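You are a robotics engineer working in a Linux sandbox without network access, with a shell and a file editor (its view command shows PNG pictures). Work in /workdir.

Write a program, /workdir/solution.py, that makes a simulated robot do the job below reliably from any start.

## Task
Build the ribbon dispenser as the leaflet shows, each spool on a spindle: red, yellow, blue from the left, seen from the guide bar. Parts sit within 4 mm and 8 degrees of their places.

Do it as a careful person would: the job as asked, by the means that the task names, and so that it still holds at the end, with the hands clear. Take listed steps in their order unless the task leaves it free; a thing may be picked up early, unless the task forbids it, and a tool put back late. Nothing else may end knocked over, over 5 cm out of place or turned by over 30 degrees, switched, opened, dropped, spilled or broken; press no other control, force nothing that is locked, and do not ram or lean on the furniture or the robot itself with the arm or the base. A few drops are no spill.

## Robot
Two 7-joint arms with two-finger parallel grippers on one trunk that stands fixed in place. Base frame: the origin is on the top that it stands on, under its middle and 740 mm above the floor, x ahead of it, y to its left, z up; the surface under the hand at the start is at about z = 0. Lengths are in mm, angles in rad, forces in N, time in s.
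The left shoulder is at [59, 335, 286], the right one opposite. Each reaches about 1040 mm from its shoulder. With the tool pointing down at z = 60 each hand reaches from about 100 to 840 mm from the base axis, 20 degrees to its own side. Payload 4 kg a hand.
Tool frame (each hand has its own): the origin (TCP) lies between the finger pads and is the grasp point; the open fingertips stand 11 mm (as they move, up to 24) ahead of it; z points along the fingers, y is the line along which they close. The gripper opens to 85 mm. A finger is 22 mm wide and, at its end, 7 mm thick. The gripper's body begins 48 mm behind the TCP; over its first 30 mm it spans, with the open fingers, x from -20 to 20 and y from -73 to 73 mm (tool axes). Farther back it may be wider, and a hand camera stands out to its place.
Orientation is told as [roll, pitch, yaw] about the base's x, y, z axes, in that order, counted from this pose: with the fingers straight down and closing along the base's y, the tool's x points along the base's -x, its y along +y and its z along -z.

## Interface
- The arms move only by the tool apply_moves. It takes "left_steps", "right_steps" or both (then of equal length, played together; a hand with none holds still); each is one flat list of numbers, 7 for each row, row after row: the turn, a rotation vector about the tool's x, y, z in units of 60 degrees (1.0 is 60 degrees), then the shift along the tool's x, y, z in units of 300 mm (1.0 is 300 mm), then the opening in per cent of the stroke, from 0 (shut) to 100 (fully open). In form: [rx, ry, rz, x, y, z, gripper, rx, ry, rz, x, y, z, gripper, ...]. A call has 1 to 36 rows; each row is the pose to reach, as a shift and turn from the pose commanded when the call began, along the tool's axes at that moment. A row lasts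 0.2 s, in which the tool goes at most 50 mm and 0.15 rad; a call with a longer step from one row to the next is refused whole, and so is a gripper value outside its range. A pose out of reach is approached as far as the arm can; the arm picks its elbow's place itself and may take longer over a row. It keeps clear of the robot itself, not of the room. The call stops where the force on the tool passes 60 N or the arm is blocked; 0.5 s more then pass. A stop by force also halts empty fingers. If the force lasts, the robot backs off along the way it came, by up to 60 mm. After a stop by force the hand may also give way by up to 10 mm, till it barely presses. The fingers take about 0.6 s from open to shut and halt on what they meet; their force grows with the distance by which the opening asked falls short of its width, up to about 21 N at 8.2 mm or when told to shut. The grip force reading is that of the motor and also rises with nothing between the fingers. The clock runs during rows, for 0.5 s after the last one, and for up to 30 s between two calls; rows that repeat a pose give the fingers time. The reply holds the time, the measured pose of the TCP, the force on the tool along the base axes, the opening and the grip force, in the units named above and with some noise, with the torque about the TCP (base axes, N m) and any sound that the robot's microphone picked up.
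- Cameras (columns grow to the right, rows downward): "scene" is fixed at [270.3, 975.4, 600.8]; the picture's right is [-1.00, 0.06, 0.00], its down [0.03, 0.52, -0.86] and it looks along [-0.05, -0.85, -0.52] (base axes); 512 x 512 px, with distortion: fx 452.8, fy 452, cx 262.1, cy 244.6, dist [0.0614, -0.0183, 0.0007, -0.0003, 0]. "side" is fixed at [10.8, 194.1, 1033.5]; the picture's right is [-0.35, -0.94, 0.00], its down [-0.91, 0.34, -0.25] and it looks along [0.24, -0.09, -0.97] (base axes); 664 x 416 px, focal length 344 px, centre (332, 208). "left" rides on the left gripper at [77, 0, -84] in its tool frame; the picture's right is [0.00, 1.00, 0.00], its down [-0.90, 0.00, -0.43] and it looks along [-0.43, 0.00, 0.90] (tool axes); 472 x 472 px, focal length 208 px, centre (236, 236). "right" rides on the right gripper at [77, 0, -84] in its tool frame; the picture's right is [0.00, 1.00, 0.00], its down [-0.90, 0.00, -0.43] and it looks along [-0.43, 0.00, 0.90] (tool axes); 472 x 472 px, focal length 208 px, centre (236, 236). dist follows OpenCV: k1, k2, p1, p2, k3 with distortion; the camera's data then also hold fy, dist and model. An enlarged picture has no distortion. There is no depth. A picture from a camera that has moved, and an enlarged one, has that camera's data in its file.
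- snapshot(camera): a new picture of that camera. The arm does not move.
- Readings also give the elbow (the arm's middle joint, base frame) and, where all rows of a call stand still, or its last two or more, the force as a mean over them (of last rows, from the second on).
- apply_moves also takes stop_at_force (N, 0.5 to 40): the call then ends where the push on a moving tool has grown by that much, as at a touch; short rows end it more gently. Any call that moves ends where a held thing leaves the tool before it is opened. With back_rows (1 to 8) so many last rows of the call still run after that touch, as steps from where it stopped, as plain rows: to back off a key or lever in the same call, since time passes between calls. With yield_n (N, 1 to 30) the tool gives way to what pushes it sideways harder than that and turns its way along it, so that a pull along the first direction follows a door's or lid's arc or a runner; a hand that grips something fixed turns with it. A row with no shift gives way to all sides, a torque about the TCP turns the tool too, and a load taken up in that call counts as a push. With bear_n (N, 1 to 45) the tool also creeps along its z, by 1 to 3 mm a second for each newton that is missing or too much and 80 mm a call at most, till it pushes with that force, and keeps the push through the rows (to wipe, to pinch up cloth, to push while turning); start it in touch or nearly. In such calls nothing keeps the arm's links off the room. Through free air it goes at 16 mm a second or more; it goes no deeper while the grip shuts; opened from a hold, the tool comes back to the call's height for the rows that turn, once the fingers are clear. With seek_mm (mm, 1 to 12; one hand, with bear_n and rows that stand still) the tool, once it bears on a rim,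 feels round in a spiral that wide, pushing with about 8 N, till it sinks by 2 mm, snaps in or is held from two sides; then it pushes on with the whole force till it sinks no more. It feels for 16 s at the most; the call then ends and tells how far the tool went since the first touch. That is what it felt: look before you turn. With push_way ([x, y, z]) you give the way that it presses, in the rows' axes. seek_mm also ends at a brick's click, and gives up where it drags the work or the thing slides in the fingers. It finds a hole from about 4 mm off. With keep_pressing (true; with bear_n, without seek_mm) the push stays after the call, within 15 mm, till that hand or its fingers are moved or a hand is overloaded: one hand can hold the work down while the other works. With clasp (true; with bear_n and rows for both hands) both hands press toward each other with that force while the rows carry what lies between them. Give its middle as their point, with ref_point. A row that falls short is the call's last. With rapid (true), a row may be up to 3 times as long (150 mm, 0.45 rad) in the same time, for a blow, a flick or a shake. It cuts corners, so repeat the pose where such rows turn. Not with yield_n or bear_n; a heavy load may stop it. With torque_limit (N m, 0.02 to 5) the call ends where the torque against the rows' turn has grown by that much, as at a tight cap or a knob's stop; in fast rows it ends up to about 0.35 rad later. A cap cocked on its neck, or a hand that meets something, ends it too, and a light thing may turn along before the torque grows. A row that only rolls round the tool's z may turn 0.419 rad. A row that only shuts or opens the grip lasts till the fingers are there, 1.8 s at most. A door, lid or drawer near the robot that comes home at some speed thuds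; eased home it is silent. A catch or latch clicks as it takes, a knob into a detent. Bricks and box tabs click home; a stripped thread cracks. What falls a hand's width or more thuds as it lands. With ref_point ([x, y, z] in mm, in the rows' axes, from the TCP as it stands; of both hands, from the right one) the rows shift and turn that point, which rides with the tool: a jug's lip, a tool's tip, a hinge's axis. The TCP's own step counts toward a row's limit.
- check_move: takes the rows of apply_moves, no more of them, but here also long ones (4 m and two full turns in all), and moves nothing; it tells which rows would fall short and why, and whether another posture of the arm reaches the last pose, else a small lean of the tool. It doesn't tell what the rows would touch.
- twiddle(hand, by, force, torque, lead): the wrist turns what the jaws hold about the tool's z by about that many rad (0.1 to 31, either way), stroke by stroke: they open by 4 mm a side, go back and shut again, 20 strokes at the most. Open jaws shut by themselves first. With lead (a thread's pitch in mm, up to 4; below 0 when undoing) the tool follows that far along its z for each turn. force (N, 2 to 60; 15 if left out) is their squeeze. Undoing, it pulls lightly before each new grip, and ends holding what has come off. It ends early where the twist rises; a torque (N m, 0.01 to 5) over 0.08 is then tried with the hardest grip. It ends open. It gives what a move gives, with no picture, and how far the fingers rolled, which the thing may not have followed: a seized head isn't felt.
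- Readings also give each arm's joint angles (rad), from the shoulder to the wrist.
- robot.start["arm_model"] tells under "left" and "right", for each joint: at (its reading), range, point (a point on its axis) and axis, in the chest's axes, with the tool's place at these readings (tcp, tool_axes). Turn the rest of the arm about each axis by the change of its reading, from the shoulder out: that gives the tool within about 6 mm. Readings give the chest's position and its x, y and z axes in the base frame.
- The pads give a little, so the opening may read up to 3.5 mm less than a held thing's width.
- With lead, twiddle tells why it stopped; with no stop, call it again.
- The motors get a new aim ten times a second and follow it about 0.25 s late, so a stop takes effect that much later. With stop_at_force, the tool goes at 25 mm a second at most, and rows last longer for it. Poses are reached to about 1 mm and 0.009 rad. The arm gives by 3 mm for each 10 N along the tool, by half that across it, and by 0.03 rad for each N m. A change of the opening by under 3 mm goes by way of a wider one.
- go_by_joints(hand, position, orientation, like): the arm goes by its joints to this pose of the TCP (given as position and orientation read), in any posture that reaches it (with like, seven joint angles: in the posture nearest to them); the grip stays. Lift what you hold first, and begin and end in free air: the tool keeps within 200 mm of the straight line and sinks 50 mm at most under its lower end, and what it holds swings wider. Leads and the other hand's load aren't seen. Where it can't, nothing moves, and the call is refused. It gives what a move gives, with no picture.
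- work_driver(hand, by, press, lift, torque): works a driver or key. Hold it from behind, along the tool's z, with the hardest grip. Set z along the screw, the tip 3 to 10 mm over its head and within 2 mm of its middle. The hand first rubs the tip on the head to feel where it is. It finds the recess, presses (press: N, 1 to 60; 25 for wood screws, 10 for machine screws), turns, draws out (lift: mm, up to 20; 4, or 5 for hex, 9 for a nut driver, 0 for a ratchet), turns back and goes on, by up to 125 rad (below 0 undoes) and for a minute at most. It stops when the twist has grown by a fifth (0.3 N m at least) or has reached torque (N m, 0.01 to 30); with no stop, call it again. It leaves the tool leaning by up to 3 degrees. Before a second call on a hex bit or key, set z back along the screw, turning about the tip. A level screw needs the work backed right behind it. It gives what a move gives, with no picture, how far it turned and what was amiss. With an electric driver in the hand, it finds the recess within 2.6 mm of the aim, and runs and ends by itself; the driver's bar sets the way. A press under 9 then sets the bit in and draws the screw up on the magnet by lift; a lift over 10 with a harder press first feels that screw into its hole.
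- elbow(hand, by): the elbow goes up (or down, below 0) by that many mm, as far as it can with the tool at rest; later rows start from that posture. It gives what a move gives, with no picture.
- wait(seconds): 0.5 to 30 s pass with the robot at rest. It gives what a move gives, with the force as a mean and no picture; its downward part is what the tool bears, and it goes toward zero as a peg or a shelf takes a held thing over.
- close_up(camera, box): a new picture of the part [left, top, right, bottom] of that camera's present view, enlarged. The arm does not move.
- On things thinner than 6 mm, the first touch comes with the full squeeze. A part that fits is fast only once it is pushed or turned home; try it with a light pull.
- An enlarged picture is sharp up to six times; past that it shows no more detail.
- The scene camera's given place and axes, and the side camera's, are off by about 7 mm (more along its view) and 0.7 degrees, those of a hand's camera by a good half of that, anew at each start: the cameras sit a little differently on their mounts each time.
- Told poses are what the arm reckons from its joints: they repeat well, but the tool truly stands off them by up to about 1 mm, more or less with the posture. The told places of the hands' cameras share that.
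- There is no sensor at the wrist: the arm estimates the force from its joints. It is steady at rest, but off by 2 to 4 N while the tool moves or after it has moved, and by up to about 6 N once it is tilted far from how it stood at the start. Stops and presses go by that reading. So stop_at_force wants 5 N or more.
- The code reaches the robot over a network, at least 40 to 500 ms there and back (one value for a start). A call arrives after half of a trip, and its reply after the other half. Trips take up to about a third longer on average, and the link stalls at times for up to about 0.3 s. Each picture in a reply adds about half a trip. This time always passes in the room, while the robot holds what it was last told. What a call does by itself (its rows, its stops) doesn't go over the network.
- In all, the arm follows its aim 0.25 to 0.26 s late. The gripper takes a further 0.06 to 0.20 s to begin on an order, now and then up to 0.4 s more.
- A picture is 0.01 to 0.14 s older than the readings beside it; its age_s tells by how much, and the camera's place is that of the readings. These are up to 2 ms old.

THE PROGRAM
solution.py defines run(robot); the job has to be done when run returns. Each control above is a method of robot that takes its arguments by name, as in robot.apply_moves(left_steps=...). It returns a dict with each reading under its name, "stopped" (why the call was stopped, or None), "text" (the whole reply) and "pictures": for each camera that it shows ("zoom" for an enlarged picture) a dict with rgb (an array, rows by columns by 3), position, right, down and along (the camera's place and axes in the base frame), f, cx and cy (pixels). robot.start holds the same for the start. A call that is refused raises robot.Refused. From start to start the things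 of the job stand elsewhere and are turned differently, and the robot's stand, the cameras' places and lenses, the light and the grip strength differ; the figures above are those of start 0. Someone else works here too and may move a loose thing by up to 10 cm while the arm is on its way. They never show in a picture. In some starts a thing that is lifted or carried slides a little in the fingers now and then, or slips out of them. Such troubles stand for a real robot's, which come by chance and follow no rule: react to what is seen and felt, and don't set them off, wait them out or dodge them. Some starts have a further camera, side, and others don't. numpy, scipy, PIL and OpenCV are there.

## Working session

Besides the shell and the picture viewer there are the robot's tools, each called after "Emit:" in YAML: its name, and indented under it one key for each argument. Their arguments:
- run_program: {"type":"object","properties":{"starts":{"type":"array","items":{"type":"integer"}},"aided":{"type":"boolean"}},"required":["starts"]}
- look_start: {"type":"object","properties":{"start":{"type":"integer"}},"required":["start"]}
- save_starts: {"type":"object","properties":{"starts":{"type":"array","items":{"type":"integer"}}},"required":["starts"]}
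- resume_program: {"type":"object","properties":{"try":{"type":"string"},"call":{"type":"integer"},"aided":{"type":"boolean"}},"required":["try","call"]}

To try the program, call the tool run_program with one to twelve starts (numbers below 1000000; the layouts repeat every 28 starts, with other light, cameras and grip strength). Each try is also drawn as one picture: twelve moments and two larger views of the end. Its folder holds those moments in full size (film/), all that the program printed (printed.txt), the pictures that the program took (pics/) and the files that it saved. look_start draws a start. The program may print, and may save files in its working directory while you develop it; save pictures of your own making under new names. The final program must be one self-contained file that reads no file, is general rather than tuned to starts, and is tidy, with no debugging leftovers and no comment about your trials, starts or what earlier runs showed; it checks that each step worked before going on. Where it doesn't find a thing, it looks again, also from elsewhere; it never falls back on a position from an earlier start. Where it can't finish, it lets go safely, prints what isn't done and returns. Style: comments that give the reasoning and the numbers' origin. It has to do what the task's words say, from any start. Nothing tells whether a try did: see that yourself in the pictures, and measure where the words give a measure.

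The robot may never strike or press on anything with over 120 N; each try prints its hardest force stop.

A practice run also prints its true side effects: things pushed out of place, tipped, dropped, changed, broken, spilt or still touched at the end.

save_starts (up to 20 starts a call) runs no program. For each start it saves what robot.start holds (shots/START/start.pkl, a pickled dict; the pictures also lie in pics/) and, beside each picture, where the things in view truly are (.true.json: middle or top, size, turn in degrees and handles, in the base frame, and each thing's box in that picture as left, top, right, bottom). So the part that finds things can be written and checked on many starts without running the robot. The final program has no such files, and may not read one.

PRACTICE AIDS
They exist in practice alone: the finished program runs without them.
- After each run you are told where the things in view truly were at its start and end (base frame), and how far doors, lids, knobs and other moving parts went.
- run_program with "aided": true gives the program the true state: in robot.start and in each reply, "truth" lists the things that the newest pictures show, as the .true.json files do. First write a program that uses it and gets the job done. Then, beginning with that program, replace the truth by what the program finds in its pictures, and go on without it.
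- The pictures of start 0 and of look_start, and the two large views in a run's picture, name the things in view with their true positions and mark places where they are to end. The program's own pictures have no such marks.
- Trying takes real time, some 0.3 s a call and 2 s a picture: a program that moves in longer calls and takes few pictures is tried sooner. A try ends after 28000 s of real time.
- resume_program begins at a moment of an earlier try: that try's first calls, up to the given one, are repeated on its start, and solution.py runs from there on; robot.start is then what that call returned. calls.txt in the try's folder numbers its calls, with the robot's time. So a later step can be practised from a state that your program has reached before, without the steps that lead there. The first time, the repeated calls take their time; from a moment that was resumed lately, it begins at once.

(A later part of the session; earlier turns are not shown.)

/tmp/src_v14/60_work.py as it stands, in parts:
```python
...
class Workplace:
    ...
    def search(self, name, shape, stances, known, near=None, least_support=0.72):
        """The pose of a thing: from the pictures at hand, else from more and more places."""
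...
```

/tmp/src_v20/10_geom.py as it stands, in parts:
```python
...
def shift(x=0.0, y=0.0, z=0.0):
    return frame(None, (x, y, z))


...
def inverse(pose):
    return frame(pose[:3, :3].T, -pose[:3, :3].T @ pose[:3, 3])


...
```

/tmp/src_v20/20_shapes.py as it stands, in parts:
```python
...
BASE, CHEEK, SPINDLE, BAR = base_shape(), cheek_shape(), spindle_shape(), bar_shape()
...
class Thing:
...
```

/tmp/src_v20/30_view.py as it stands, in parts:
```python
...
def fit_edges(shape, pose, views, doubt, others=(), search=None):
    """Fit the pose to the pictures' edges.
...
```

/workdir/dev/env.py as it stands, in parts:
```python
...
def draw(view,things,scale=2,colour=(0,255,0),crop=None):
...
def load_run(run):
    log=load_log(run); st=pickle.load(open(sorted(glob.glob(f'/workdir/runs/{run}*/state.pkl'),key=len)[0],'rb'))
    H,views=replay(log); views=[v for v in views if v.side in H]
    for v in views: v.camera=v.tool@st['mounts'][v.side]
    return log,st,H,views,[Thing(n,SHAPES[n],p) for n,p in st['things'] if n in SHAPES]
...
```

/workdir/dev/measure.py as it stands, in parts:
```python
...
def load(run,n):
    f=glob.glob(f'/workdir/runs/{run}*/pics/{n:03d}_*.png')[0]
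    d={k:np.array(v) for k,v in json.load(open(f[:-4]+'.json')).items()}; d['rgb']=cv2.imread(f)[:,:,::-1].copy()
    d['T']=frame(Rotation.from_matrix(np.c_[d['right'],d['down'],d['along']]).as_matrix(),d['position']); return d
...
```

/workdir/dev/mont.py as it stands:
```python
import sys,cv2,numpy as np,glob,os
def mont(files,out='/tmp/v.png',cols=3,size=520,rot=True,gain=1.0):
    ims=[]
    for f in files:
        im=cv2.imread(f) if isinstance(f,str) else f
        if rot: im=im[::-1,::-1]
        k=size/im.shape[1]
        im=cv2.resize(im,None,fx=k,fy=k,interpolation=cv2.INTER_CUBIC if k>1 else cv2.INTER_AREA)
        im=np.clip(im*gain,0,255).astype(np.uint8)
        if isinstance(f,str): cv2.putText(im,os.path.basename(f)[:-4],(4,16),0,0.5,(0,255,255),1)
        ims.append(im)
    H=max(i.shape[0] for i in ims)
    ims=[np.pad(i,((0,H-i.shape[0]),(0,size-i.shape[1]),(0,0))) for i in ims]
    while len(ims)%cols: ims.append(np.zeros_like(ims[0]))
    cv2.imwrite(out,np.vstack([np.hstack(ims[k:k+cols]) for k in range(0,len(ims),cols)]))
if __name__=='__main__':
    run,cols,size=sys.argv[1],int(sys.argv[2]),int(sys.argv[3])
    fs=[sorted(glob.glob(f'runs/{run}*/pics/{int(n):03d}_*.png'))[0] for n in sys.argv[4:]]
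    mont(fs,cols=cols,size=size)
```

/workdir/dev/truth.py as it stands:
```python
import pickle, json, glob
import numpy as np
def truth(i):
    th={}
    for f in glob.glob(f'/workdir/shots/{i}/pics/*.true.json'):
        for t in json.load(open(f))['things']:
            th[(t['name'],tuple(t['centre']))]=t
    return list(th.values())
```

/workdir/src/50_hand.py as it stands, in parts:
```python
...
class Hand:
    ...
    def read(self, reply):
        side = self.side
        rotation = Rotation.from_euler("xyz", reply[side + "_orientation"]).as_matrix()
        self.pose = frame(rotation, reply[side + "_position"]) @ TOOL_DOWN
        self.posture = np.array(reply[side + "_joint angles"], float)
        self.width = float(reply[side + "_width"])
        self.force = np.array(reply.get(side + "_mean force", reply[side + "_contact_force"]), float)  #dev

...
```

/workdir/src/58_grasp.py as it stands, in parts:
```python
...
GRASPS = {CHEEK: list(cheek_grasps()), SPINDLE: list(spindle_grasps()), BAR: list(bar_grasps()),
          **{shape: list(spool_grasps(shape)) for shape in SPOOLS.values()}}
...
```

View /tmp/v.png

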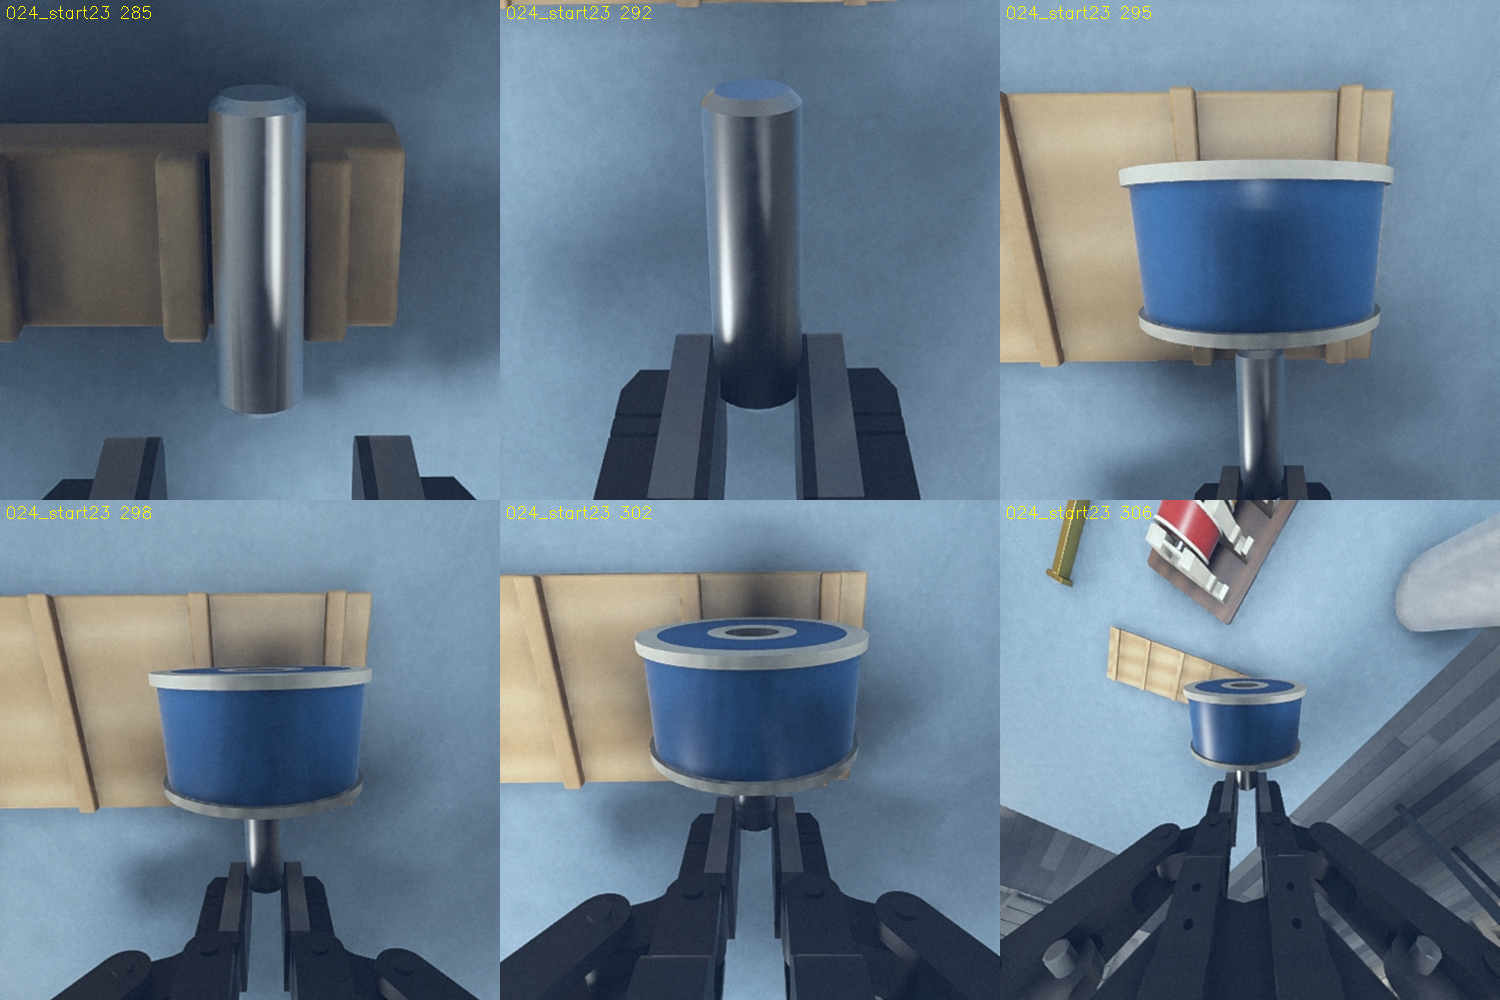

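```bash
cd /workdir && grep -H -B1 'load spindle' runs/02[034]_*/notes.txt | grep -v '^--' | sed 's/runs\///; s/\/notes.txt.//; s/  */ /g; s/\[ /[/g' | python3 -c "
import sys,re
L=sys.stdin.read().split('\n'); n=0
for a,b in zip(L,L[1:]):
    if 'load spindle' in b:
        v=[float(x) for x in re.findall(r'\[([^\]]*)\]',b)[-1].split()]; n+=1
        if max(abs(v[0]),abs(v[2]))>0.8 or abs(v[4])>25: print(b[:110],' | ',' '.join(a.split()[4:7]))
print(n)
"; grep -h -A0 'thread ' runs/02[034]_*/notes.txt | wc -l; cat dev/harvest.py | head -40
```

```text
020_start287[173] load spindle 0.94 215 [0.03 0.03 1.15 0.43 -53.82 -4.08]  |  0.94 0.94 215
020_start288[139] load spindle 0.89 221 [-0.16 -0.61 1.03 -0.65 0.24 -3.68]  |  0.89 0.89 221
020_start289[252] load spindle 0.9 217 [-0.05 0.2 1.03 0.32 -15.9 -1.12]  |  0.9 0.88 217
020_start291[310] load spindle 0.92 216 [-0.95 -0.22 1.21 -0.14 -14.82 -3.46]  |  0.92 0.92 215
020_start304[205] load spindle 0.9 219 [-0.2 -0.06 1.09 0.04 -7.71 -2.85]  |  0.9 0.92 220
020_start307[140] load spindle 0.99 221 [0.86 -0.12 -0.04 -0.36 -5.22 5.73]  |  0.99 0.98 220
023_start312[167] load spindle 0.94 222 [-0.37 0.14 1.15 0.08 -8.65 2.22]  |  0.94 0.93 222
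023_start312[282] load spindle 0.92 225 [0.04 -0.07 0.9 0.69 -18.33 -15.56]  |  0.92 0.92 225
023_start319[206] load spindle 0.97 218 [-0.09 0.03 0.82 0.05 -4.15 -0.5 ]  |  0.97 0.98 218
023_start319[263] load spindle 0.85 219 [0.01 -0.49 2.03 -1.08 -65.72 2.78]  |  0.69 0.85 219
023_start322[203] load spindle 0.82 218 [-0.16 -0.54 0.88 -0.15 -9.68 -12.33]  |  0.82 0.81 220
023_start322[395] load spindle 0.95 246 [-0.22 0.19 0.97 -0.4 -4.18 -11.28]  |  0.95 0.96 246
023_start323[197] load spindle 0.87 216 [-0.24 0.26 1.05 0.22 -4.32 3.08]  |  0.87 0.87 216
023_start325[254] load spindle 0.87 223 [-0.01 -0.15 1.14 -0.65 -4.66 9.93]  |  0.87 0.88 221
024_start23[292] load spindle 0.83 233 [-0.33 -0.32 2.48 -0.06 8.56 -7.8 ]  |  0.83 0.8 232
024_start23[415] load spindle 0.42 126 [-0.85 0.3 -0.79 -0.12 5.43 0.9 ]  |  0.42 0.46 137
92
521
"""Replay a run with its own program and store the inputs of each close measurement."""
import sys,pickle,os,numpy as np
run=sys.argv[1]
log=pickle.load(open(f'/workdir/runs/{run}/log.pkl','rb'))
ns={'__name__':'sol'}; exec(compile(open(f'/workdir/runs/{run}/solution.py').read(),'sol','exec'),ns)
class Diverged(BaseException): pass
class R:
    class Refused(Exception): pass
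    def __init__(s): s.start=log[0][2]; s.k=1
    def __getattr__(s,name):
        def call(**kw):
            if s.k>=len(log) or log[s.k][0]!=name: raise Diverged()
            rep=log[s.k][2]; s.k+=1
            if 'refused' in rep: raise s.Refused(rep['refused'])
            return rep
        return call
r=R(); out=[]; W=ns['Workplace']; B=ns['Builder']
def dump(t): return (t.name,t.pose.copy())
def state(self,hand=None):
    d=dict(k=r.k,things=[dump(t) for t in self.scene.things],free=[s[0,3] for s in self.free_slots],mounts={h.side:h.mount.copy() for h in self.hands})
    if hand: d.update(side=hand.side,load=hand.load and dump(hand.load),riders=hand.load and [dump(t) for t in hand.load.riders])
    return d
m0=W.measure
def measure(self,hand,thing,doubt=ns['ON_TABLE'],reach=5.0,view=None):
    d=state(self,hand); d.update(kind='measure',thing=dump(thing),index=self.scene.things.index(thing),doubt=doubt,reach=reach,given=view is not None)
    ok=m0(self,hand,thing,doubt,reach,view); d.update(ok=ok,result=thing.pose.copy()); out.append(d); return ok
W.measure=measure
l0=W.measure_load
def measure_load(self,hand,known):
    d=state(self,hand); d.update(kind='load',known=known,width=hand.grasp.width)
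    ok=l0(self,hand,known); d.update(ok=ok,result=hand.load.pose.copy(),end=r.k); out.append(d); return ok
W.measure_load=measure_load
i0=B.inspect
def inspect(self):
    d=state(self); d.update(kind='inspect'); out.append(d)
    try: i0(self)
    finally: d.update(end=r.k,result=[dump(t) for t in self.upper_parts])
B.inspect=inspect
try: ns['_run'](r)
except Diverged: print('diverged',end=' ')
```

```bash
cd /workdir && cat > /tmp/th.py <<'EOF'
import glob,re,pickle,numpy as np
rows=[]
for run in sorted(glob.glob('/workdir/runs/02[034]_*')+glob.glob('/workdir/runs/015_*')):
    L=open(run+'/notes.txt').read().split('\n'); log=pickle.load(open(run+'/log.pkl','rb'))
    cur=None
    def nums(l): return [float(x) for x in re.findall(r'\[([^\]]*)\]',l)[-1].split()]
    def idx(l): return int(l[1:l.index(']')])
    for l in L:
        if ' take ' in l or 'TROUBLE' in l:
            if cur and cur.get('th'): rows.append(cur)
            cur=dict(run=run[-12:],side=l.split()[3],slant=float(l.split()[5]),th=[],sp=[],mz=[]) if 'take spindle' in l else None
        elif cur is None: continue
        elif ' width ' in l: cur['zg']=log[idx(l)-1][2][cur['side']+'_position'][2]; cur['i']=idx(l)
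        elif 'measure spindle' in l: cur['mz'].append(nums(l)[2])
        elif 'load spindle' in l: cur['lz']=nums(l)[2]
        elif re.search('measure .* spool',l): cur['sp'].append(nums(l))
        elif ' thread ' in l:
            r=log[idx(l)-2][2]; cur['th'].append((float(l.split()[2]),float(l.split()[3]),r[cur['side']+'_position'][2],r[cur['side']+'_orientation']))
out=[]
for c in rows:
    if c['slant']>1 or max(map(abs,c['th'][0][3][:2]))>0.03 or not 25<c['zg']<40: continue
    n=len(c['th']); sp=np.array(c['sp'][2:2+n]); tilt=np.linalg.norm(np.cumsum(sp[:,3:5],0),axis=1).max()
    out.append((c['th'][0][2]-c['zg']-18,c['th'][-1][1],tilt,np.cumsum(sp[:,2]).max(),c['lz'],sum(c['mz']),sum(s[2] for s in c['sp'][:2]),c['run'],c['i']))
for o in sorted(out): print(' '.join('%5.1f'%x for x in o[:7]),*o[7:])
EOF
echo "kin_high pushed tilt rise | load_z spindle_z spool_z"; python3 /tmp/th.py
```

```text
kin_high pushed tilt rise | load_z spindle_z spool_z
 -1.9   0.5   7.5  -0.1  -0.0   0.1   0.1 023_start323 136
 -1.8   4.6   2.9   0.2  -0.3   1.0   0.0 /024_start23 137
 -1.8   1.1   6.3   0.3  -0.5   1.5   0.2 /024_start22 296
 -1.8   5.3   3.5   0.4   0.0   1.0   0.0 /015_start29 141
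 -1.7   0.2   4.6   0.3   0.1   0.0  -0.5 /015_start63 245
 -1.6   0.8   3.3   0.2  -0.1   0.4  -0.4 020_start287 287
 -1.6   2.1   8.4   0.1   0.2   0.3   0.1 023_start323 247
 -1.6   0.0   2.9   0.1   0.3   0.5   0.1 020_start304 145
 -1.6   0.0   3.6   0.1  -0.0   1.0   0.7 s/015_start3 189
 -1.5   0.2   1.9   0.1   0.5   0.9   0.1 023_start311 189
 -1.5   0.2   2.9   0.3  -0.1   1.1   0.3 s/015_start3 133
 -1.5   0.1   3.5   0.2  -0.2   0.6   0.4 023_start311 134
 -1.5   3.8   2.1   0.3  -0.0  -0.7  -0.8 020_start298 139
 -1.4  -0.5   1.2  -0.0  -0.3   0.8   0.7 023_start325 192
 -1.4   7.5   6.6   0.3   0.6   0.7  -0.1 023_start312 218
 -1.4   1.4   6.7  -0.0  -0.1   0.7   0.4 s/024_start0 283
 -1.4   1.6   2.0   0.5   0.4   0.7  -0.5 020_start287 227
 -1.3   0.5   4.0  -0.0   0.1   0.8   0.1 020_start307 245
 -1.3   2.1   3.3   0.3   0.3   0.5  -0.1 020_start288 190
 -1.3  -0.0   2.6   0.0  -0.0   0.7   0.3 s/024_start0 228
 -1.3   0.0   3.0   0.2   0.5   0.5  -0.1 023_start316 245
 -1.3   0.1   4.7   0.3   0.2   0.4   0.1 020_start304 257
 -1.3   0.1   1.4   0.2  -0.3   0.9   0.0 020_start307 190
 -1.3   0.1   5.4   0.1   0.5   0.2   0.2 020_start289 192
 -1.3   0.2   3.1   0.3   0.4   1.1   0.3 /024_start23 194
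 -1.2   2.4   2.7   0.2   0.5   0.7   0.6 020_start288 247
 -1.2   0.3   1.5  -0.2  -0.3   1.0   0.4 023_start314 274
 -1.2   0.4   0.7   0.5   0.2   0.7  -0.3 /024_start22 211
 -1.1   0.1   1.9   0.4   0.1   0.4  -0.4 023_start320 196
 -1.1   0.1   4.1   0.2  -0.0   0.7   0.1 020_start307 135
 -1.1   0.3   2.3   0.5   0.1   0.4  -0.3 023_start320 141
 -1.1   0.7   7.9   0.3   0.1   0.9   0.3 020_start286 135
 -1.1   1.5   7.2   0.1   0.5   0.8   0.2 023_start313 142
 -1.1   0.0   9.0   0.3   0.2   0.7   0.3 020_start280 141
 -1.1   0.3   0.9   0.4   0.2   0.4  -0.0 023_start321 250
 -1.0   0.1   4.1   0.2  -0.8   1.7   0.8 /024_start24 313
 -1.0   0.2   3.3   0.3   0.5   0.6  -0.2 023_start313 198
 -1.0   0.3   2.6   0.2   0.3   1.2   0.8 020_start286 252
 -1.0   0.7   4.9   0.1   0.1   0.6   2.2 /024_start15 292
 -1.0   0.9   6.2   0.6   0.2  -0.1  -0.8 /015_start63 317
 -1.0   2.2   1.5   0.1   0.0   0.1   0.2 /015_start11 240
 -1.0   2.2   0.4   0.1   0.1   0.6   1.6 /024_start15 347
 -1.0   2.9   3.8   0.1   0.1   0.9   0.4 020_start280 196
 -0.9   0.2   3.7  -0.0   0.4   0.7   0.2 020_start290 199
 -0.9   0.3   2.2   0.1   0.1   0.9   0.5 /015_start29 199
 -0.9   0.0   1.2   0.1   0.4   0.2  -0.1 023_start316 190
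 -0.9   0.2   4.1  -0.1   0.0  -0.3   0.2 020_start298 253
 -0.9   0.7   2.6  -0.0   0.1   1.1  -0.0 /015_start13 257
 -0.9   0.9   2.2   0.1   0.8   0.4   0.4 023_start319 201
 -0.8  -0.1   0.5   0.1   0.1   0.6   0.2 /024_start22 156
 -0.8   0.1   4.0   0.0   0.1   0.5   0.3 023_start324 189
 -0.8   0.1   1.1   0.5   0.7   0.9   0.3 023_start316 134
 -0.8   1.0   1.4   0.3   0.4   0.7  -0.3 020_start291 248
 -0.8   0.2   2.8  -0.1  -0.5   0.8   0.1 /024_start24 256
 -0.8   0.2   3.6   0.2   0.6   0.5  -0.3 023_start321 138
 -0.8   0.4   2.3   0.3   1.1   0.8  -0.1 020_start304 200
 -0.8   0.4   5.6  -0.0   0.2   1.1   1.0 023_start325 137
 -0.7  -0.2   7.6  -0.1   0.4   0.8   0.3 s/024_start9 213
 -0.7   0.3   3.2   0.5  -0.0   0.8   0.2 /015_start92 139
 -0.7   0.4  13.2   0.5   0.3  -0.5  -0.8 020_start298 196
 -0.7   0.4   5.1   0.1   0.1   0.3   0.0 023_start321 193
 -0.6   0.1  10.9   0.3   1.1   0.3   0.1 023_start323 192
 -0.6   0.2   2.2   0.0  -0.1   1.3   0.7 /024_start24 179
 -0.6   0.0   3.6   0.3   0.5   1.0   0.3 s/024_start0 338
 -0.6   0.8  10.9   0.1   0.3   0.9   0.3 020_start280 253
 -0.5   0.2   2.7   0.1   0.0   0.5   0.1 /015_start13 199
 -0.4  -0.1   1.7   0.3   0.1   0.2  -0.2 /015_start13 143
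 -0.2  -0.1   2.2   0.1   1.0   0.7   0.4 020_start288 134
  1.7   0.3  61.2   1.4   2.5   1.7   0.1 /024_start23 287
 12.8   9.5   3.2   0.2   0.3  -0.1  -0.7 023_start322 307
```

```bash
cd /workdir && cat > /tmp/a23.py <<'EOF'
exec(open('/workdir/dev/env.py').read())
log,st,H,views,things=load_run('024_start23')
v=[v for v in views if v.index+1==292][0]
g=GRASPS[SPINDLE][1]
x,y,z=v.tool[:3,:3].T
base=v.tool@inverse(g.tool)
ims=[]
for dx,dz in ((0,0),(1.5,0),(-0.33,2.48),(3,0),(-1.5,0)):
    p=shift(*(dx*x+dz*z))@base
    doubt=np.array([np.r_[1*x,0,0,0],np.r_[.5*y,0,0,0],np.r_[.02*z,0,0,0],*(np.r_[0,0,0,0.01*a] for a in (x,y,z))])
    f=fit_edges(SPINDLE,p,[v],doubt)
    print(dx,dz,round(f.support,2),f.count,(inverse(v.tool)@f.pose)[:3,3]-inverse(g.tool)[:3,3])
    im=draw(v,[Thing('s',SPINDLE,f.pose)],2); ims.append(im[60:-80,330:-330])
cv2.imwrite('/tmp/v.png',np.hstack(ims))
EOF
python3 /tmp/a23.py
```

```text
0 0 0.88 234 [ 0.48 -0.11  0.  ]
1.5 0 0.88 234 [ 0.48 -0.11  0.  ]
-0.33 2.48 0.8 233 [-0.19 -0.22  2.48]
3 0 0.49 242 [ 2.59 -0.15  0.  ]
-1.5 0 0.56 221 [-1.83 -0.16  0.01]
```

View /tmp/v.png

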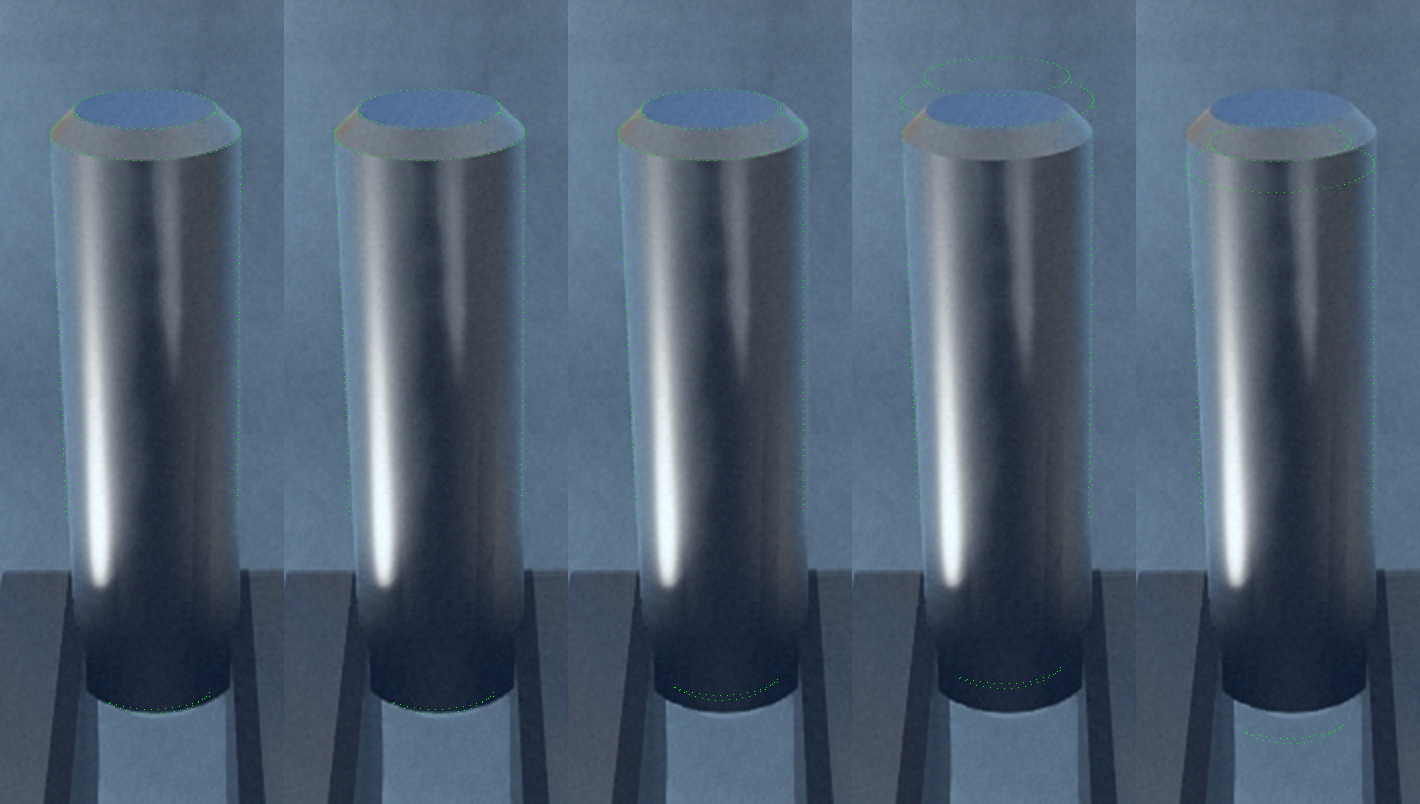

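```bash
cd /workdir; wc -l src/*.py; pgrep -af kin3; grep -c . /tmp/k3a.txt /tmp/k3b.txt; grep HOPELESS /tmp/k3a.txt /tmp/k3b.txt | head
```

```text
    11 src/05_dev.py
    84 src/10_geom.py
   346 src/20_shapes.py
   247 src/30_view.py
   182 src/35_find.py
   118 src/40_arm.py
   186 src/50_hand.py
   207 src/55_scene.py
   247 src/58_grasp.py
   379 src/60_work.py
   551 src/70_job.py
  2558 total
/tmp/k3a.txt:29
/tmp/k3b.txt:37
```

```bash
cd /workdir; cat src/60_work.py
```

```text
# ----------------------------------------------------------------------------------------------
# Getting about, and knowing where things are.
# ----------------------------------------------------------------------------------------------

WRIST_TURNS = (-2.1, 0.0, 2.1)      # three views all round, clear of the last joint's ends
LOOKOUTS = [np.array([x, y, 0.0]) for x in (150, 480) for y in (-480, -160, 160, 480)]
ON_TABLE = (4, 4, 0.3, 0.002, 0.002, 0.06)      # doubts about a thing that stands on the table
ANYHOW = (5, 5, 3, 0.1, 0.1, 0.15)
GOOD_SUPPORT = 0.65     # a right fit has 0.8 or more, a wrong one seldom over 0.55

# What is on the table at the start: name, shape, how many, and the height of its origin.
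STOCK = [*((f"{colour} spool", shape, 1, SPOOL_SEAT_Z) for colour, shape in SPOOLS.items()),
         ("spool rest", SPOOL_REST, 1, 0), ("spindle rest", SPINDLE_REST, 1, 0),
         ("bar", BAR, 1, 10), ("cheek", CHEEK, 4, 0)]
REST_SEATS = {SPOOL_REST: [shift(0, y, SPOOL_SEAT_Z) for y in SPOOL_SEATS],
              SPINDLE_REST: [shift(0, y, SPINDLE_SEAT_Z) for y in SPINDLE_SEATS]}


def convinces(shape, fit, least_count):
    """A spindle mirrors the table, which fades its outline, so less support has to do for it."""
    return fit.count >= least_count and fit.support > (0.5 if shape is SPINDLE else GOOD_SUPPORT)


def carries(carrier, part):
    """Whether the part is a spindle in this spool, or lies on this base or rest."""
    x, y, z = apply(inverse(carrier.pose), part.middle)
    if carrier.shape in SPOOLS.values():
        return part.shape is SPINDLE and abs(x) < 25 and np.hypot(y, z) < 4
    half = carrier.shape.corners.max(0)
    return carrier.shape.core in CARRIERS and part.shape in STANCES and abs(x) < half[0] and abs(y) < half[1]


class Workplace:
    def __init__(self, robot):
        self.hands = left, right = Hand(robot, "left"), Hand(robot, "right")
        left.other, right.other = right, left
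        self.scene, self.views, self.base = Scene(), [], None
        self.first_views = []       # from the survey: they tell where the table is bare
        self.missing = []           # things that have to be looked for, with their last poses
        _JOB[0] = self  #dev

    def named(self, name):
        return [thing for thing in self.scene.things if thing.name == name]

    def others(self, *things):
        return [other for other in self.scene.things if other not in things]

    def holder(self):
        return next((hand for hand in self.hands if hand.load is not None), None)

    def put_in(self, thing):
        self.scene.things += thing.family()

    def take_out(self, thing):
        self.scene.things = self.others(*thing.family())
        for other in self.scene.things + [hand.load for hand in self.hands if hand.load is not None]:
            other.riders = [rider for rider in other.riders if rider is not thing]

    def sort_riders(self):
        """A spindle rides with its spool rather than with what the spool lies on."""
        free = list(self.scene.things)
        for carrier in sorted(self.scene.things, key=lambda thing: thing.shape.radius):
            carrier.riders = [part for part in free if carries(carrier, part)]
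            free = [part for part in free if part not in carrier.riders]

    def lose(self, thing):
        """Strike the thing off the scene. Returns the Trouble to raise."""
        self.take_out(thing)
        self.missing.append(thing)
        return Trouble(f"the {thing.name} is not where it should be")

    # ---- moving ----

    def step(self, hand, goal, what, **options):
        if why := hand.move(goal, **options):
            raise Trouble(f"{what}: {why}")

    def swing(self, hand, posture):
        why = hand.swing(posture)
        note("leg", hand.side, posture, np.abs(hand.posture - posture).max(), why)
        if why:
            raise Trouble(f"the {hand.side} arm on its way: {why}")

    def withdraw(self, hand):
        while hand.way_out:
            self.step(hand, hand.way_out[-1], "drawing back", step=20)
            hand.way_out.pop()

    def travel(self, hand, posture):
        for leg in self.scene.route(hand, posture):
            self.swing(hand, leg)

    def go(self, hand, posture):
        """Only one hand works at a time; the other waits high beside its column."""
        other = hand.other
        if not other.parked():
            self.travel(other, np.r_[other.park[:6], other.posture[6].clip(-2.1, 2.1)])
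        self.travel(hand, posture)

    def choose_parks(self):
        """Each hand waits 650 mm up, over the other's wrist, and to its own side if no wall is there."""
        for hand in self.hands:
            outward = np.sign(hand.arm.shoulder[1]) * hand.arm.signs[0]
            for degrees in (45, 25, 0, 70, -20, -40):
                hand.park = np.array([outward * degrees * DEG, -0.1, 0, 0.82, 0, 1.95, 0])
                sweep = np.array([np.r_[hand.park[:6], wrist] for wrist in np.linspace(-2.1, 2.1, 7)])
                if self.scene.room(hand, sweep, outline(STROKE), 20, np.zeros(7)) > 0:
                    break
            note("park", hand.side, degrees)

    # ---- looking ----

    def look_round(self, hand, close=None):
        """Take whole views with the wrist turned all round. Returns enlarged ones of `close`."""
        if hand.load is None and hand.opening < STROKE:
            hand.grip(STROKE)
        enlarged, posture = [], hand.posture
        for wrist in WRIST_TURNS[::-1 if posture[6] > 0 else 1]:
            if abs(wrist - hand.posture[6]) > 0.2:
                self.swing(hand, np.r_[posture[:6], wrist])
            self.views.append(hand.look())
            if close is not None:
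                enlarged.append(hand.look(close.bounds(15)))
        return enlarged

    def viewpoint(self, hand, point, height):
        """The posture nearest over the point in which the hand can look round, or None."""
        offsets = np.mgrid[-400:401:40, -400:401:40].reshape(2, -1).T
        for offset in sorted(offsets, key=np.linalg.norm):
            away = point[:2] + offset - hand.arm.shoulder[:2]
            if NEAREST < np.linalg.norm(away) < FARTHEST:
                posture = hand.hanging_posture(np.linalg.norm(away), height, np.arctan2(away[1], away[0]))
                sweep = np.array([np.r_[posture[:6], wrist] for wrist in np.linspace(-2.1, 2.1, 9)])
                if hand.arm.within(posture) and self.scene.room(
                        hand, sweep, outline(STROKE, hand.load), 25, hand.other.park) > 10:
                    return np.r_[posture[:6], np.copysign(2.1, hand.posture[6])]
        return None

    def look_down_on(self, point, height=260, close=None, hands=None):
        """Look round over the point with the hand that gets nearest; a load is never parked."""
        options = []
        for hand in hands or ([self.holder()] if self.holder() else self.hands):
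            posture = self.viewpoint(hand, point, max(height, self.scene.clutter + 65))
            if posture is not None:
                miss = np.linalg.norm((hand.arm.tools(posture[None])[0, :3, 3] - point)[:2])
                options.append((miss + 40 * hand.parked(), hand, posture))
        for _, hand, posture in sorted(options, key=lambda option: option[0]):
            try:
                self.go(hand, posture)
                return self.look_round(hand, close)
            except Trouble:     # other places will do as well
                if hand.dropped():
                    raise
        return []

    def lookouts(self, near):
        """Yields at once, and then after each further look from a place ever farther from `near`."""
        for point in [None, *sorted(LOOKOUTS, key=lambda point: np.linalg.norm(point - near))]:
            if point is not None:
                self.look_down_on(point)
            if self.views:
                yield

    def add(self, name, shape, height=0, least_support=0.72):
        """Find one more thing of this shape that stands as it does at the start."""
        for _ in self.lookouts(MIDDLE):
            for fit in find(shape, [shift(z=height)], self.views, self.scene.things):
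                if fit.support > least_support:
                    note("find", name, np.r_[fit.pose[:3, 3], heading(fit.pose) / DEG], sorted([f[:3] for f in FINDS], key=lambda f: -f[0] - f[1])[:3]); FINDS.clear()  #dev
                    self.scene.things.append(Thing(name, shape, fit.pose))
                    return self.scene.things[-1]
            note("nofind", name, sorted([f[:3] for f in FINDS], key=lambda f: -f[0] - f[1])[:3]); FINDS.clear()  #dev
        raise Hopeless(f"the {name} is nowhere to be seen")

    def survey(self):
        # Nothing is known yet, so the hands first only rise over the leaflet's height and turn.
        for hand in self.hands:
            self.step(hand, shift(z=max(0.0, 330 - hand.aim[2, 3])) @ hand.aim, "rising")
            self.look_round(hand)
        self.scene.fence_in(self.views, self.hands)
        self.choose_parks()
        # Till the cameras are calibrated their pictures disagree by some mm, so less support will do.
        leaflet = self.add("leaflet", LEAFLET, 0, 0.45)
        self.scene.clutter = CLUTTER_HEIGHT
        self.scene.fence_in(self.views, self.hands)
        self.base = self.add("base", BASE, 0, 0.55)
        for hand in self.hands:
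            enlarged = self.look_down_on(self.base.middle, 220, self.base, [hand])
            whole = [view for view in self.views if view.hand is hand]
            hand.calibrate(whole, self.base, 14)
            hand.calibrate(whole + enlarged, self.base, 2)      # these need a close first guess
        for view in self.views:
            view.camera = view.tool @ view.hand.mount
        self.take_out(leaflet)
        fits = find(LEAFLET, [np.eye(4)], self.views, self.scene.things, [leaflet.pose])
        leaflet.pose = max(fits, key=lambda fit: fit.support).pose if fits else leaflet.pose
        note("leaflet", np.r_[leaflet.pose[:3, 3], heading(leaflet.pose) / DEG], sorted([f[:3] for f in FINDS], key=lambda f: -f[1])[:3]); FINDS.clear()  #dev
        self.put_in(leaflet)
        for name, shape, count, height in STOCK:
            for _ in range(count):
                self.add(name, shape, height)
        # The spindles are too small to find from afar; each is seen from close before it is taken.
        for seat in REST_SEATS[SPINDLE_REST]:
            self.put_in(Thing("spindle", SPINDLE, self.named("spindle rest")[0].pose @ seat))
        self.scene.fence_in(self.views, self.hands)
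        self.first_views = list(self.views)

    def bare(self, points):
        """Whether the survey saw the table at all these points: gift boxes stand about too."""
        seen = np.zeros(len(points), bool)
        for view in self.first_views:
            pixels, shown = view.open_at(points)
            columns, rows = pixels[shown].round().astype(int).T
            seen[shown] |= hue_names(view)[rows, columns] == "table"
        return seen.all()

    # ---- finding again what has fallen or was moved ----

    def rest_seats(self, thing):
        """The free seats on the rest that is made for this thing."""
        rest = SPINDLE_REST if thing.shape is SPINDLE else SPOOL_REST if thing.shape in ROUND else None
        return [other.pose @ seat for other in self.scene.things if other.shape is rest
                for seat in REST_SEATS[rest] if all(
                    np.linalg.norm((other.pose @ seat)[:3, 3] - part.middle) > 20 for part in other.riders)]

    def hiding_places(self, thing):
        """Poses, off the bare table, in which the thing may well be found."""
        bores = [spool.pose for spool in self.scene.things if spool.shape in SPOOLS.values() and not spool.riders]
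        return self.rest_seats(thing) + bores * (thing.shape is SPINDLE) + [thing.pose]

    def fit_anyhow(self, shape, point, enlarged):
        """The best fit of a part that leans or lies on something near the point, in the last views."""
        whole, things = self.views[-len(WRIST_TURNS):], self.scene.things
        fits = [fit_edges(shape, pose, whole, ANYHOW, things) for pose in leaning_poses(shape, point, whole, things)]
        fits = [fit_edges(shape, fit.pose, enlarged, ANYHOW, things, np.diag([2, 2, 4, 0, 0, 0])[:3])
                for fit in sorted(fits, key=lambda fit: -fit.support)[:8]]
        note("anyhow", np.array([fit.support for fit in fits]), fits[0].count)
        return max(fits, key=lambda fit: merit(fit) if self.has_room(shape, fit.pose) else 0)

    def in_the_way(self, shape, pose):
        """The things that a part at this pose would be inside of. A spindle may be in its spool."""
        points = apply(pose, shape.filling)
        depths = {thing: thing.distance(points, 1) for thing in self.scene.things
                  if not (thing.shape in ROUND and carries(thing, Thing("part", shape, pose)))}
        return [thing for thing, depth in depths.items() if depth.min() < -3 or np.mean(depth < 0) > 0.25]

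    def has_room(self, shape, pose):
        """Whether a part could be there. A larger part may have knocked a spindle away unnoticed."""
        return apply(pose, shape.corners)[:, 2].min() > -2.5 and all(
            thing.shape is SPINDLE and shape is not SPINDLE for thing in self.in_the_way(shape, pose))

    def verify(self, thing, pose):
        """Look at the pose from close, from three sides. If the thing is there, it is put there."""
        shape = thing.shape
        enlarged = self.look_down_on(apply(pose, shape.middle), 220, Thing(thing.name, shape, pose))
        fit = fit_edges(shape, pose, enlarged, ON_TABLE, self.scene.things,
                        slide_twists(6, min(0.2, 6 / shape.radius)))
        note("verify", thing.name, round(fit.support, 2), fit.count, fit.pose[:3, 3], twist_between(pose, fit.pose) * (1, 1, 1, 1e3, 1e3, 1e3))
        if shape in STANCES and enlarged and fit.support < 0.85:
            free = self.fit_anyhow(shape, apply(pose, shape.middle), enlarged)
            note("verify free", round(free.support, 2), free.count, free.pose[:3, 3], free.pose[2, :3])
            fit = free if merit(free) > max(merit(fit) + 0.04, 0.6) else fit
        if not convinces(shape, fit, 60) or (shape in STANCES and not self.has_room(shape, fit.pose)):
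            return False
        if shape not in STANCES and fit.pose[:3, 0] @ thing.pose[:3, 0] < 0:
            return self.verify(thing, fit.pose @ turn(z=np.pi))     # the same, but for what it carries
        for other in self.in_the_way(shape, fit.pose) if shape in STANCES else []:
            self.lose(other)
        thing.move_to(fit.pose)
        return True

    def locate(self, thing):
        """Look for the thing, first near its last place. Returns whether it was found."""
        tried, stances = [], STANCES.get(thing.shape, [np.eye(4)])
        for _ in self.lookouts(thing.middle):
            fits = find(thing.shape, stances, self.views, self.scene.things,
                        self.hiding_places(thing), self.scene.fence)
            note("locate", thing.name, [(f[:3], f[3][:3, 3].round().tolist()) for f in sorted(FINDS, key=lambda f: -f[0] - f[1])[:4]]); FINDS.clear()  #dev
            for _, pose in distinct(thing.shape, [(fit, fit.pose) for fit in fits], 8, 4) + [(None, thing.pose)]:
                if not any(looks_alike(thing.shape, pose, before, 8) for before in tried):
                    tried.append(pose)
                    if self.verify(thing, pose):
                        return True
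        return False

    def review(self, near):
        """What stood near this point and no longer shows there is missing too."""
        for thing in sorted(self.scene.things, key=lambda thing: -thing.shape.radius):
            if thing in self.scene.things and thing.shape not in (LEAFLET, SPINDLE) and (
                    np.linalg.norm((thing.middle - near)[:2]) < 250):
                fit = fit_edges(thing.shape, thing.pose, self.views, ON_TABLE, self.others(thing),
                                slide_twists(3, 3 / thing.shape.radius))
                note("review", thing.name, round(fit.support, 2), fit.count)
                if fit.count > 50 and fit.support < 0.55:
                    self.lose(thing)

    def look_again(self, near):
        self.views = []
        self.look_down_on(near)
        self.review(near)
        while self.missing:
            thing = max(self.missing, key=lambda thing: thing.shape.radius)
            if not self.locate(thing) and thing.shape not in REST_SEATS:
                raise Hopeless(f"the {thing.name} is nowhere to be seen")
            self.missing.remove(thing)
            self.put_in(thing)

    # ---- measuring from close ----

    def measure(self, hand, thing, doubt=ON_TABLE, reach=5.0, view=None):
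        """Fit the thing to a close picture. Returns whether it is there."""
        view = view or hand.look(thing.bounds(reach))
        fit = fit_closely(thing.shape, thing.pose, [view], doubt, self.others(thing),
                          slide_twists(reach, min(0.15, reach / thing.shape.radius)))
        note("measure", thing.name, round(fit.support, 2), fit.count, twist_between(thing.pose, fit.pose) * (1, 1, 1, 1e3, 1e3, 1e3))
        if not convinces(thing.shape, fit, 25):
            return False
        thing.move_to(fit.pose)
        return True

    def sight(self, hand, thing, doubt=ON_TABLE):
        """Measure the thing, which must be about where the plan took it to be."""
        before = thing.pose
        if not self.measure(hand, thing, doubt):
            raise self.lose(thing)
        if apart(before, thing.pose)[0] > 6:
            raise Trouble(f"the {thing.name} has moved")

    def measure_load(self, hand, known):
        """Fit the load to a picture. It may have slid or turned between the pads, but not across them.

        It counts as unmoved unless the picture speaks against that: a half hidden load would fit
        many poses. Returns whether it was recognised.
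        """
        held = hand.held()[0]
        x, y, z = hand.pose[:3, :3].T
        pivot = apply(hand.pose, (0, 0, tip_ahead(hand.width) - 10))
        lever = held.pose[:3, 3] - pivot
        along_x, along_y, along_z = (np.r_[axis, 0, 0, 0] for axis in (x, y, z))
        about_x, about_y, about_z = (np.r_[np.cross(axis, lever), axis] for axis in (x, y, z))
        doubt = np.array([3 * along_x, 0.7 * along_y, 3 * along_z, 0.01 * about_x, 0.08 * about_y, 0.01 * about_z])

        def best_of(poses, reach):
            views, things = [hand.look(held.bounds(reach), at_load=True)], self.scene.things
            search = [5 * along_x, 5 * along_z, 0.14 * about_y, along_y]
            unmoved = fit_edges(held.shape, held.pose, views, doubt * (0.05 if known else 0.3), things)
            fits = [fit_edges(held.shape, pose, views, doubt, things, search) for pose in poses]
            moved = fit_closely(held.shape, max(fits, key=merit).pose, views, doubt, things, None)
            note("load free", held.name, round(unmoved.support, 2), round(moved.support, 2), moved.count, twist_between(hand.load.pose, inverse(hand.pose) @ moved.pose) * (1, 1, 1, 1e3, 1e3, 1e3))
            return unmoved if merit(unmoved) > merit(moved) - 0.07 else moved

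        fit = best_of([held.pose], 5)
        if fit.support < 0.78:      # it has slid far: downward, and swinging about the pads
            swung = [shift(*pivot) @ turn(*angle * y) @ shift(*-pivot) @ held.pose for angle in (0, 0.25, -0.25, 0.5, -0.5)]
            fit = best_of([shift(z=-sunk) @ pose for pose in swung for sunk in (0, 8, 16, 24)], 25)
        note("load", held.name, round(fit.support, 2), fit.count, twist_between(hand.load.pose, inverse(hand.pose) @ fit.pose) * (1, 1, 1, 1e3, 1e3, 1e3))
        if merit(fit) < 0.62:
            return False
        hand.load.move_to(inverse(hand.pose) @ fit.pose)
        return True

    def stick_out(self, hand, spool):
        """How far along the spool's axis its spindle is off the middle, as seen from one end."""
        pose = shift(z=-BORE_PLAY) @ spool.pose
        x, y, z = pose[:3, :3].T
        doubt = np.array([np.r_[2 * x, 0, 0, 0], np.r_[0.3 * y, 0, 0, 0], np.r_[0.3 * z, 0, 0, 0],
                          *(np.r_[0, 0, 0, 0.005 * axis] for axis in (x, y, z))])
        end = np.sign((inverse(pose) @ hand.pose @ hand.mount)[0, 3])
        view = hand.look(Thing("spindle", SPINDLE, pose @ shift(14 * end)).bounds(10), at_load=True)
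        others = [thing for thing in self.scene.things if thing.shape is not SPINDLE] + [spool]
        # Which of its edges are hidden in the bore depends on the answer, so it takes many starts.
        fits = [fit_edges(SPINDLE, pose @ shift(start * end), [view], doubt, others, doubt[:1])
                for start in range(-3, 22, 3)]
        fit = max(fits, key=merit)
        note("stick", round(fit.support, 2), fit.count, (inverse(spool.pose) @ fit.pose)[0, 3], [round(float(f.support), 2) for f in fits])
        if fit.support < 0.72 or fit.count < 25:
            return -9 * end     # sunk in at this end, it may stick out at the hidden one
        return (inverse(spool.pose) @ fit.pose)[0, 3]
```

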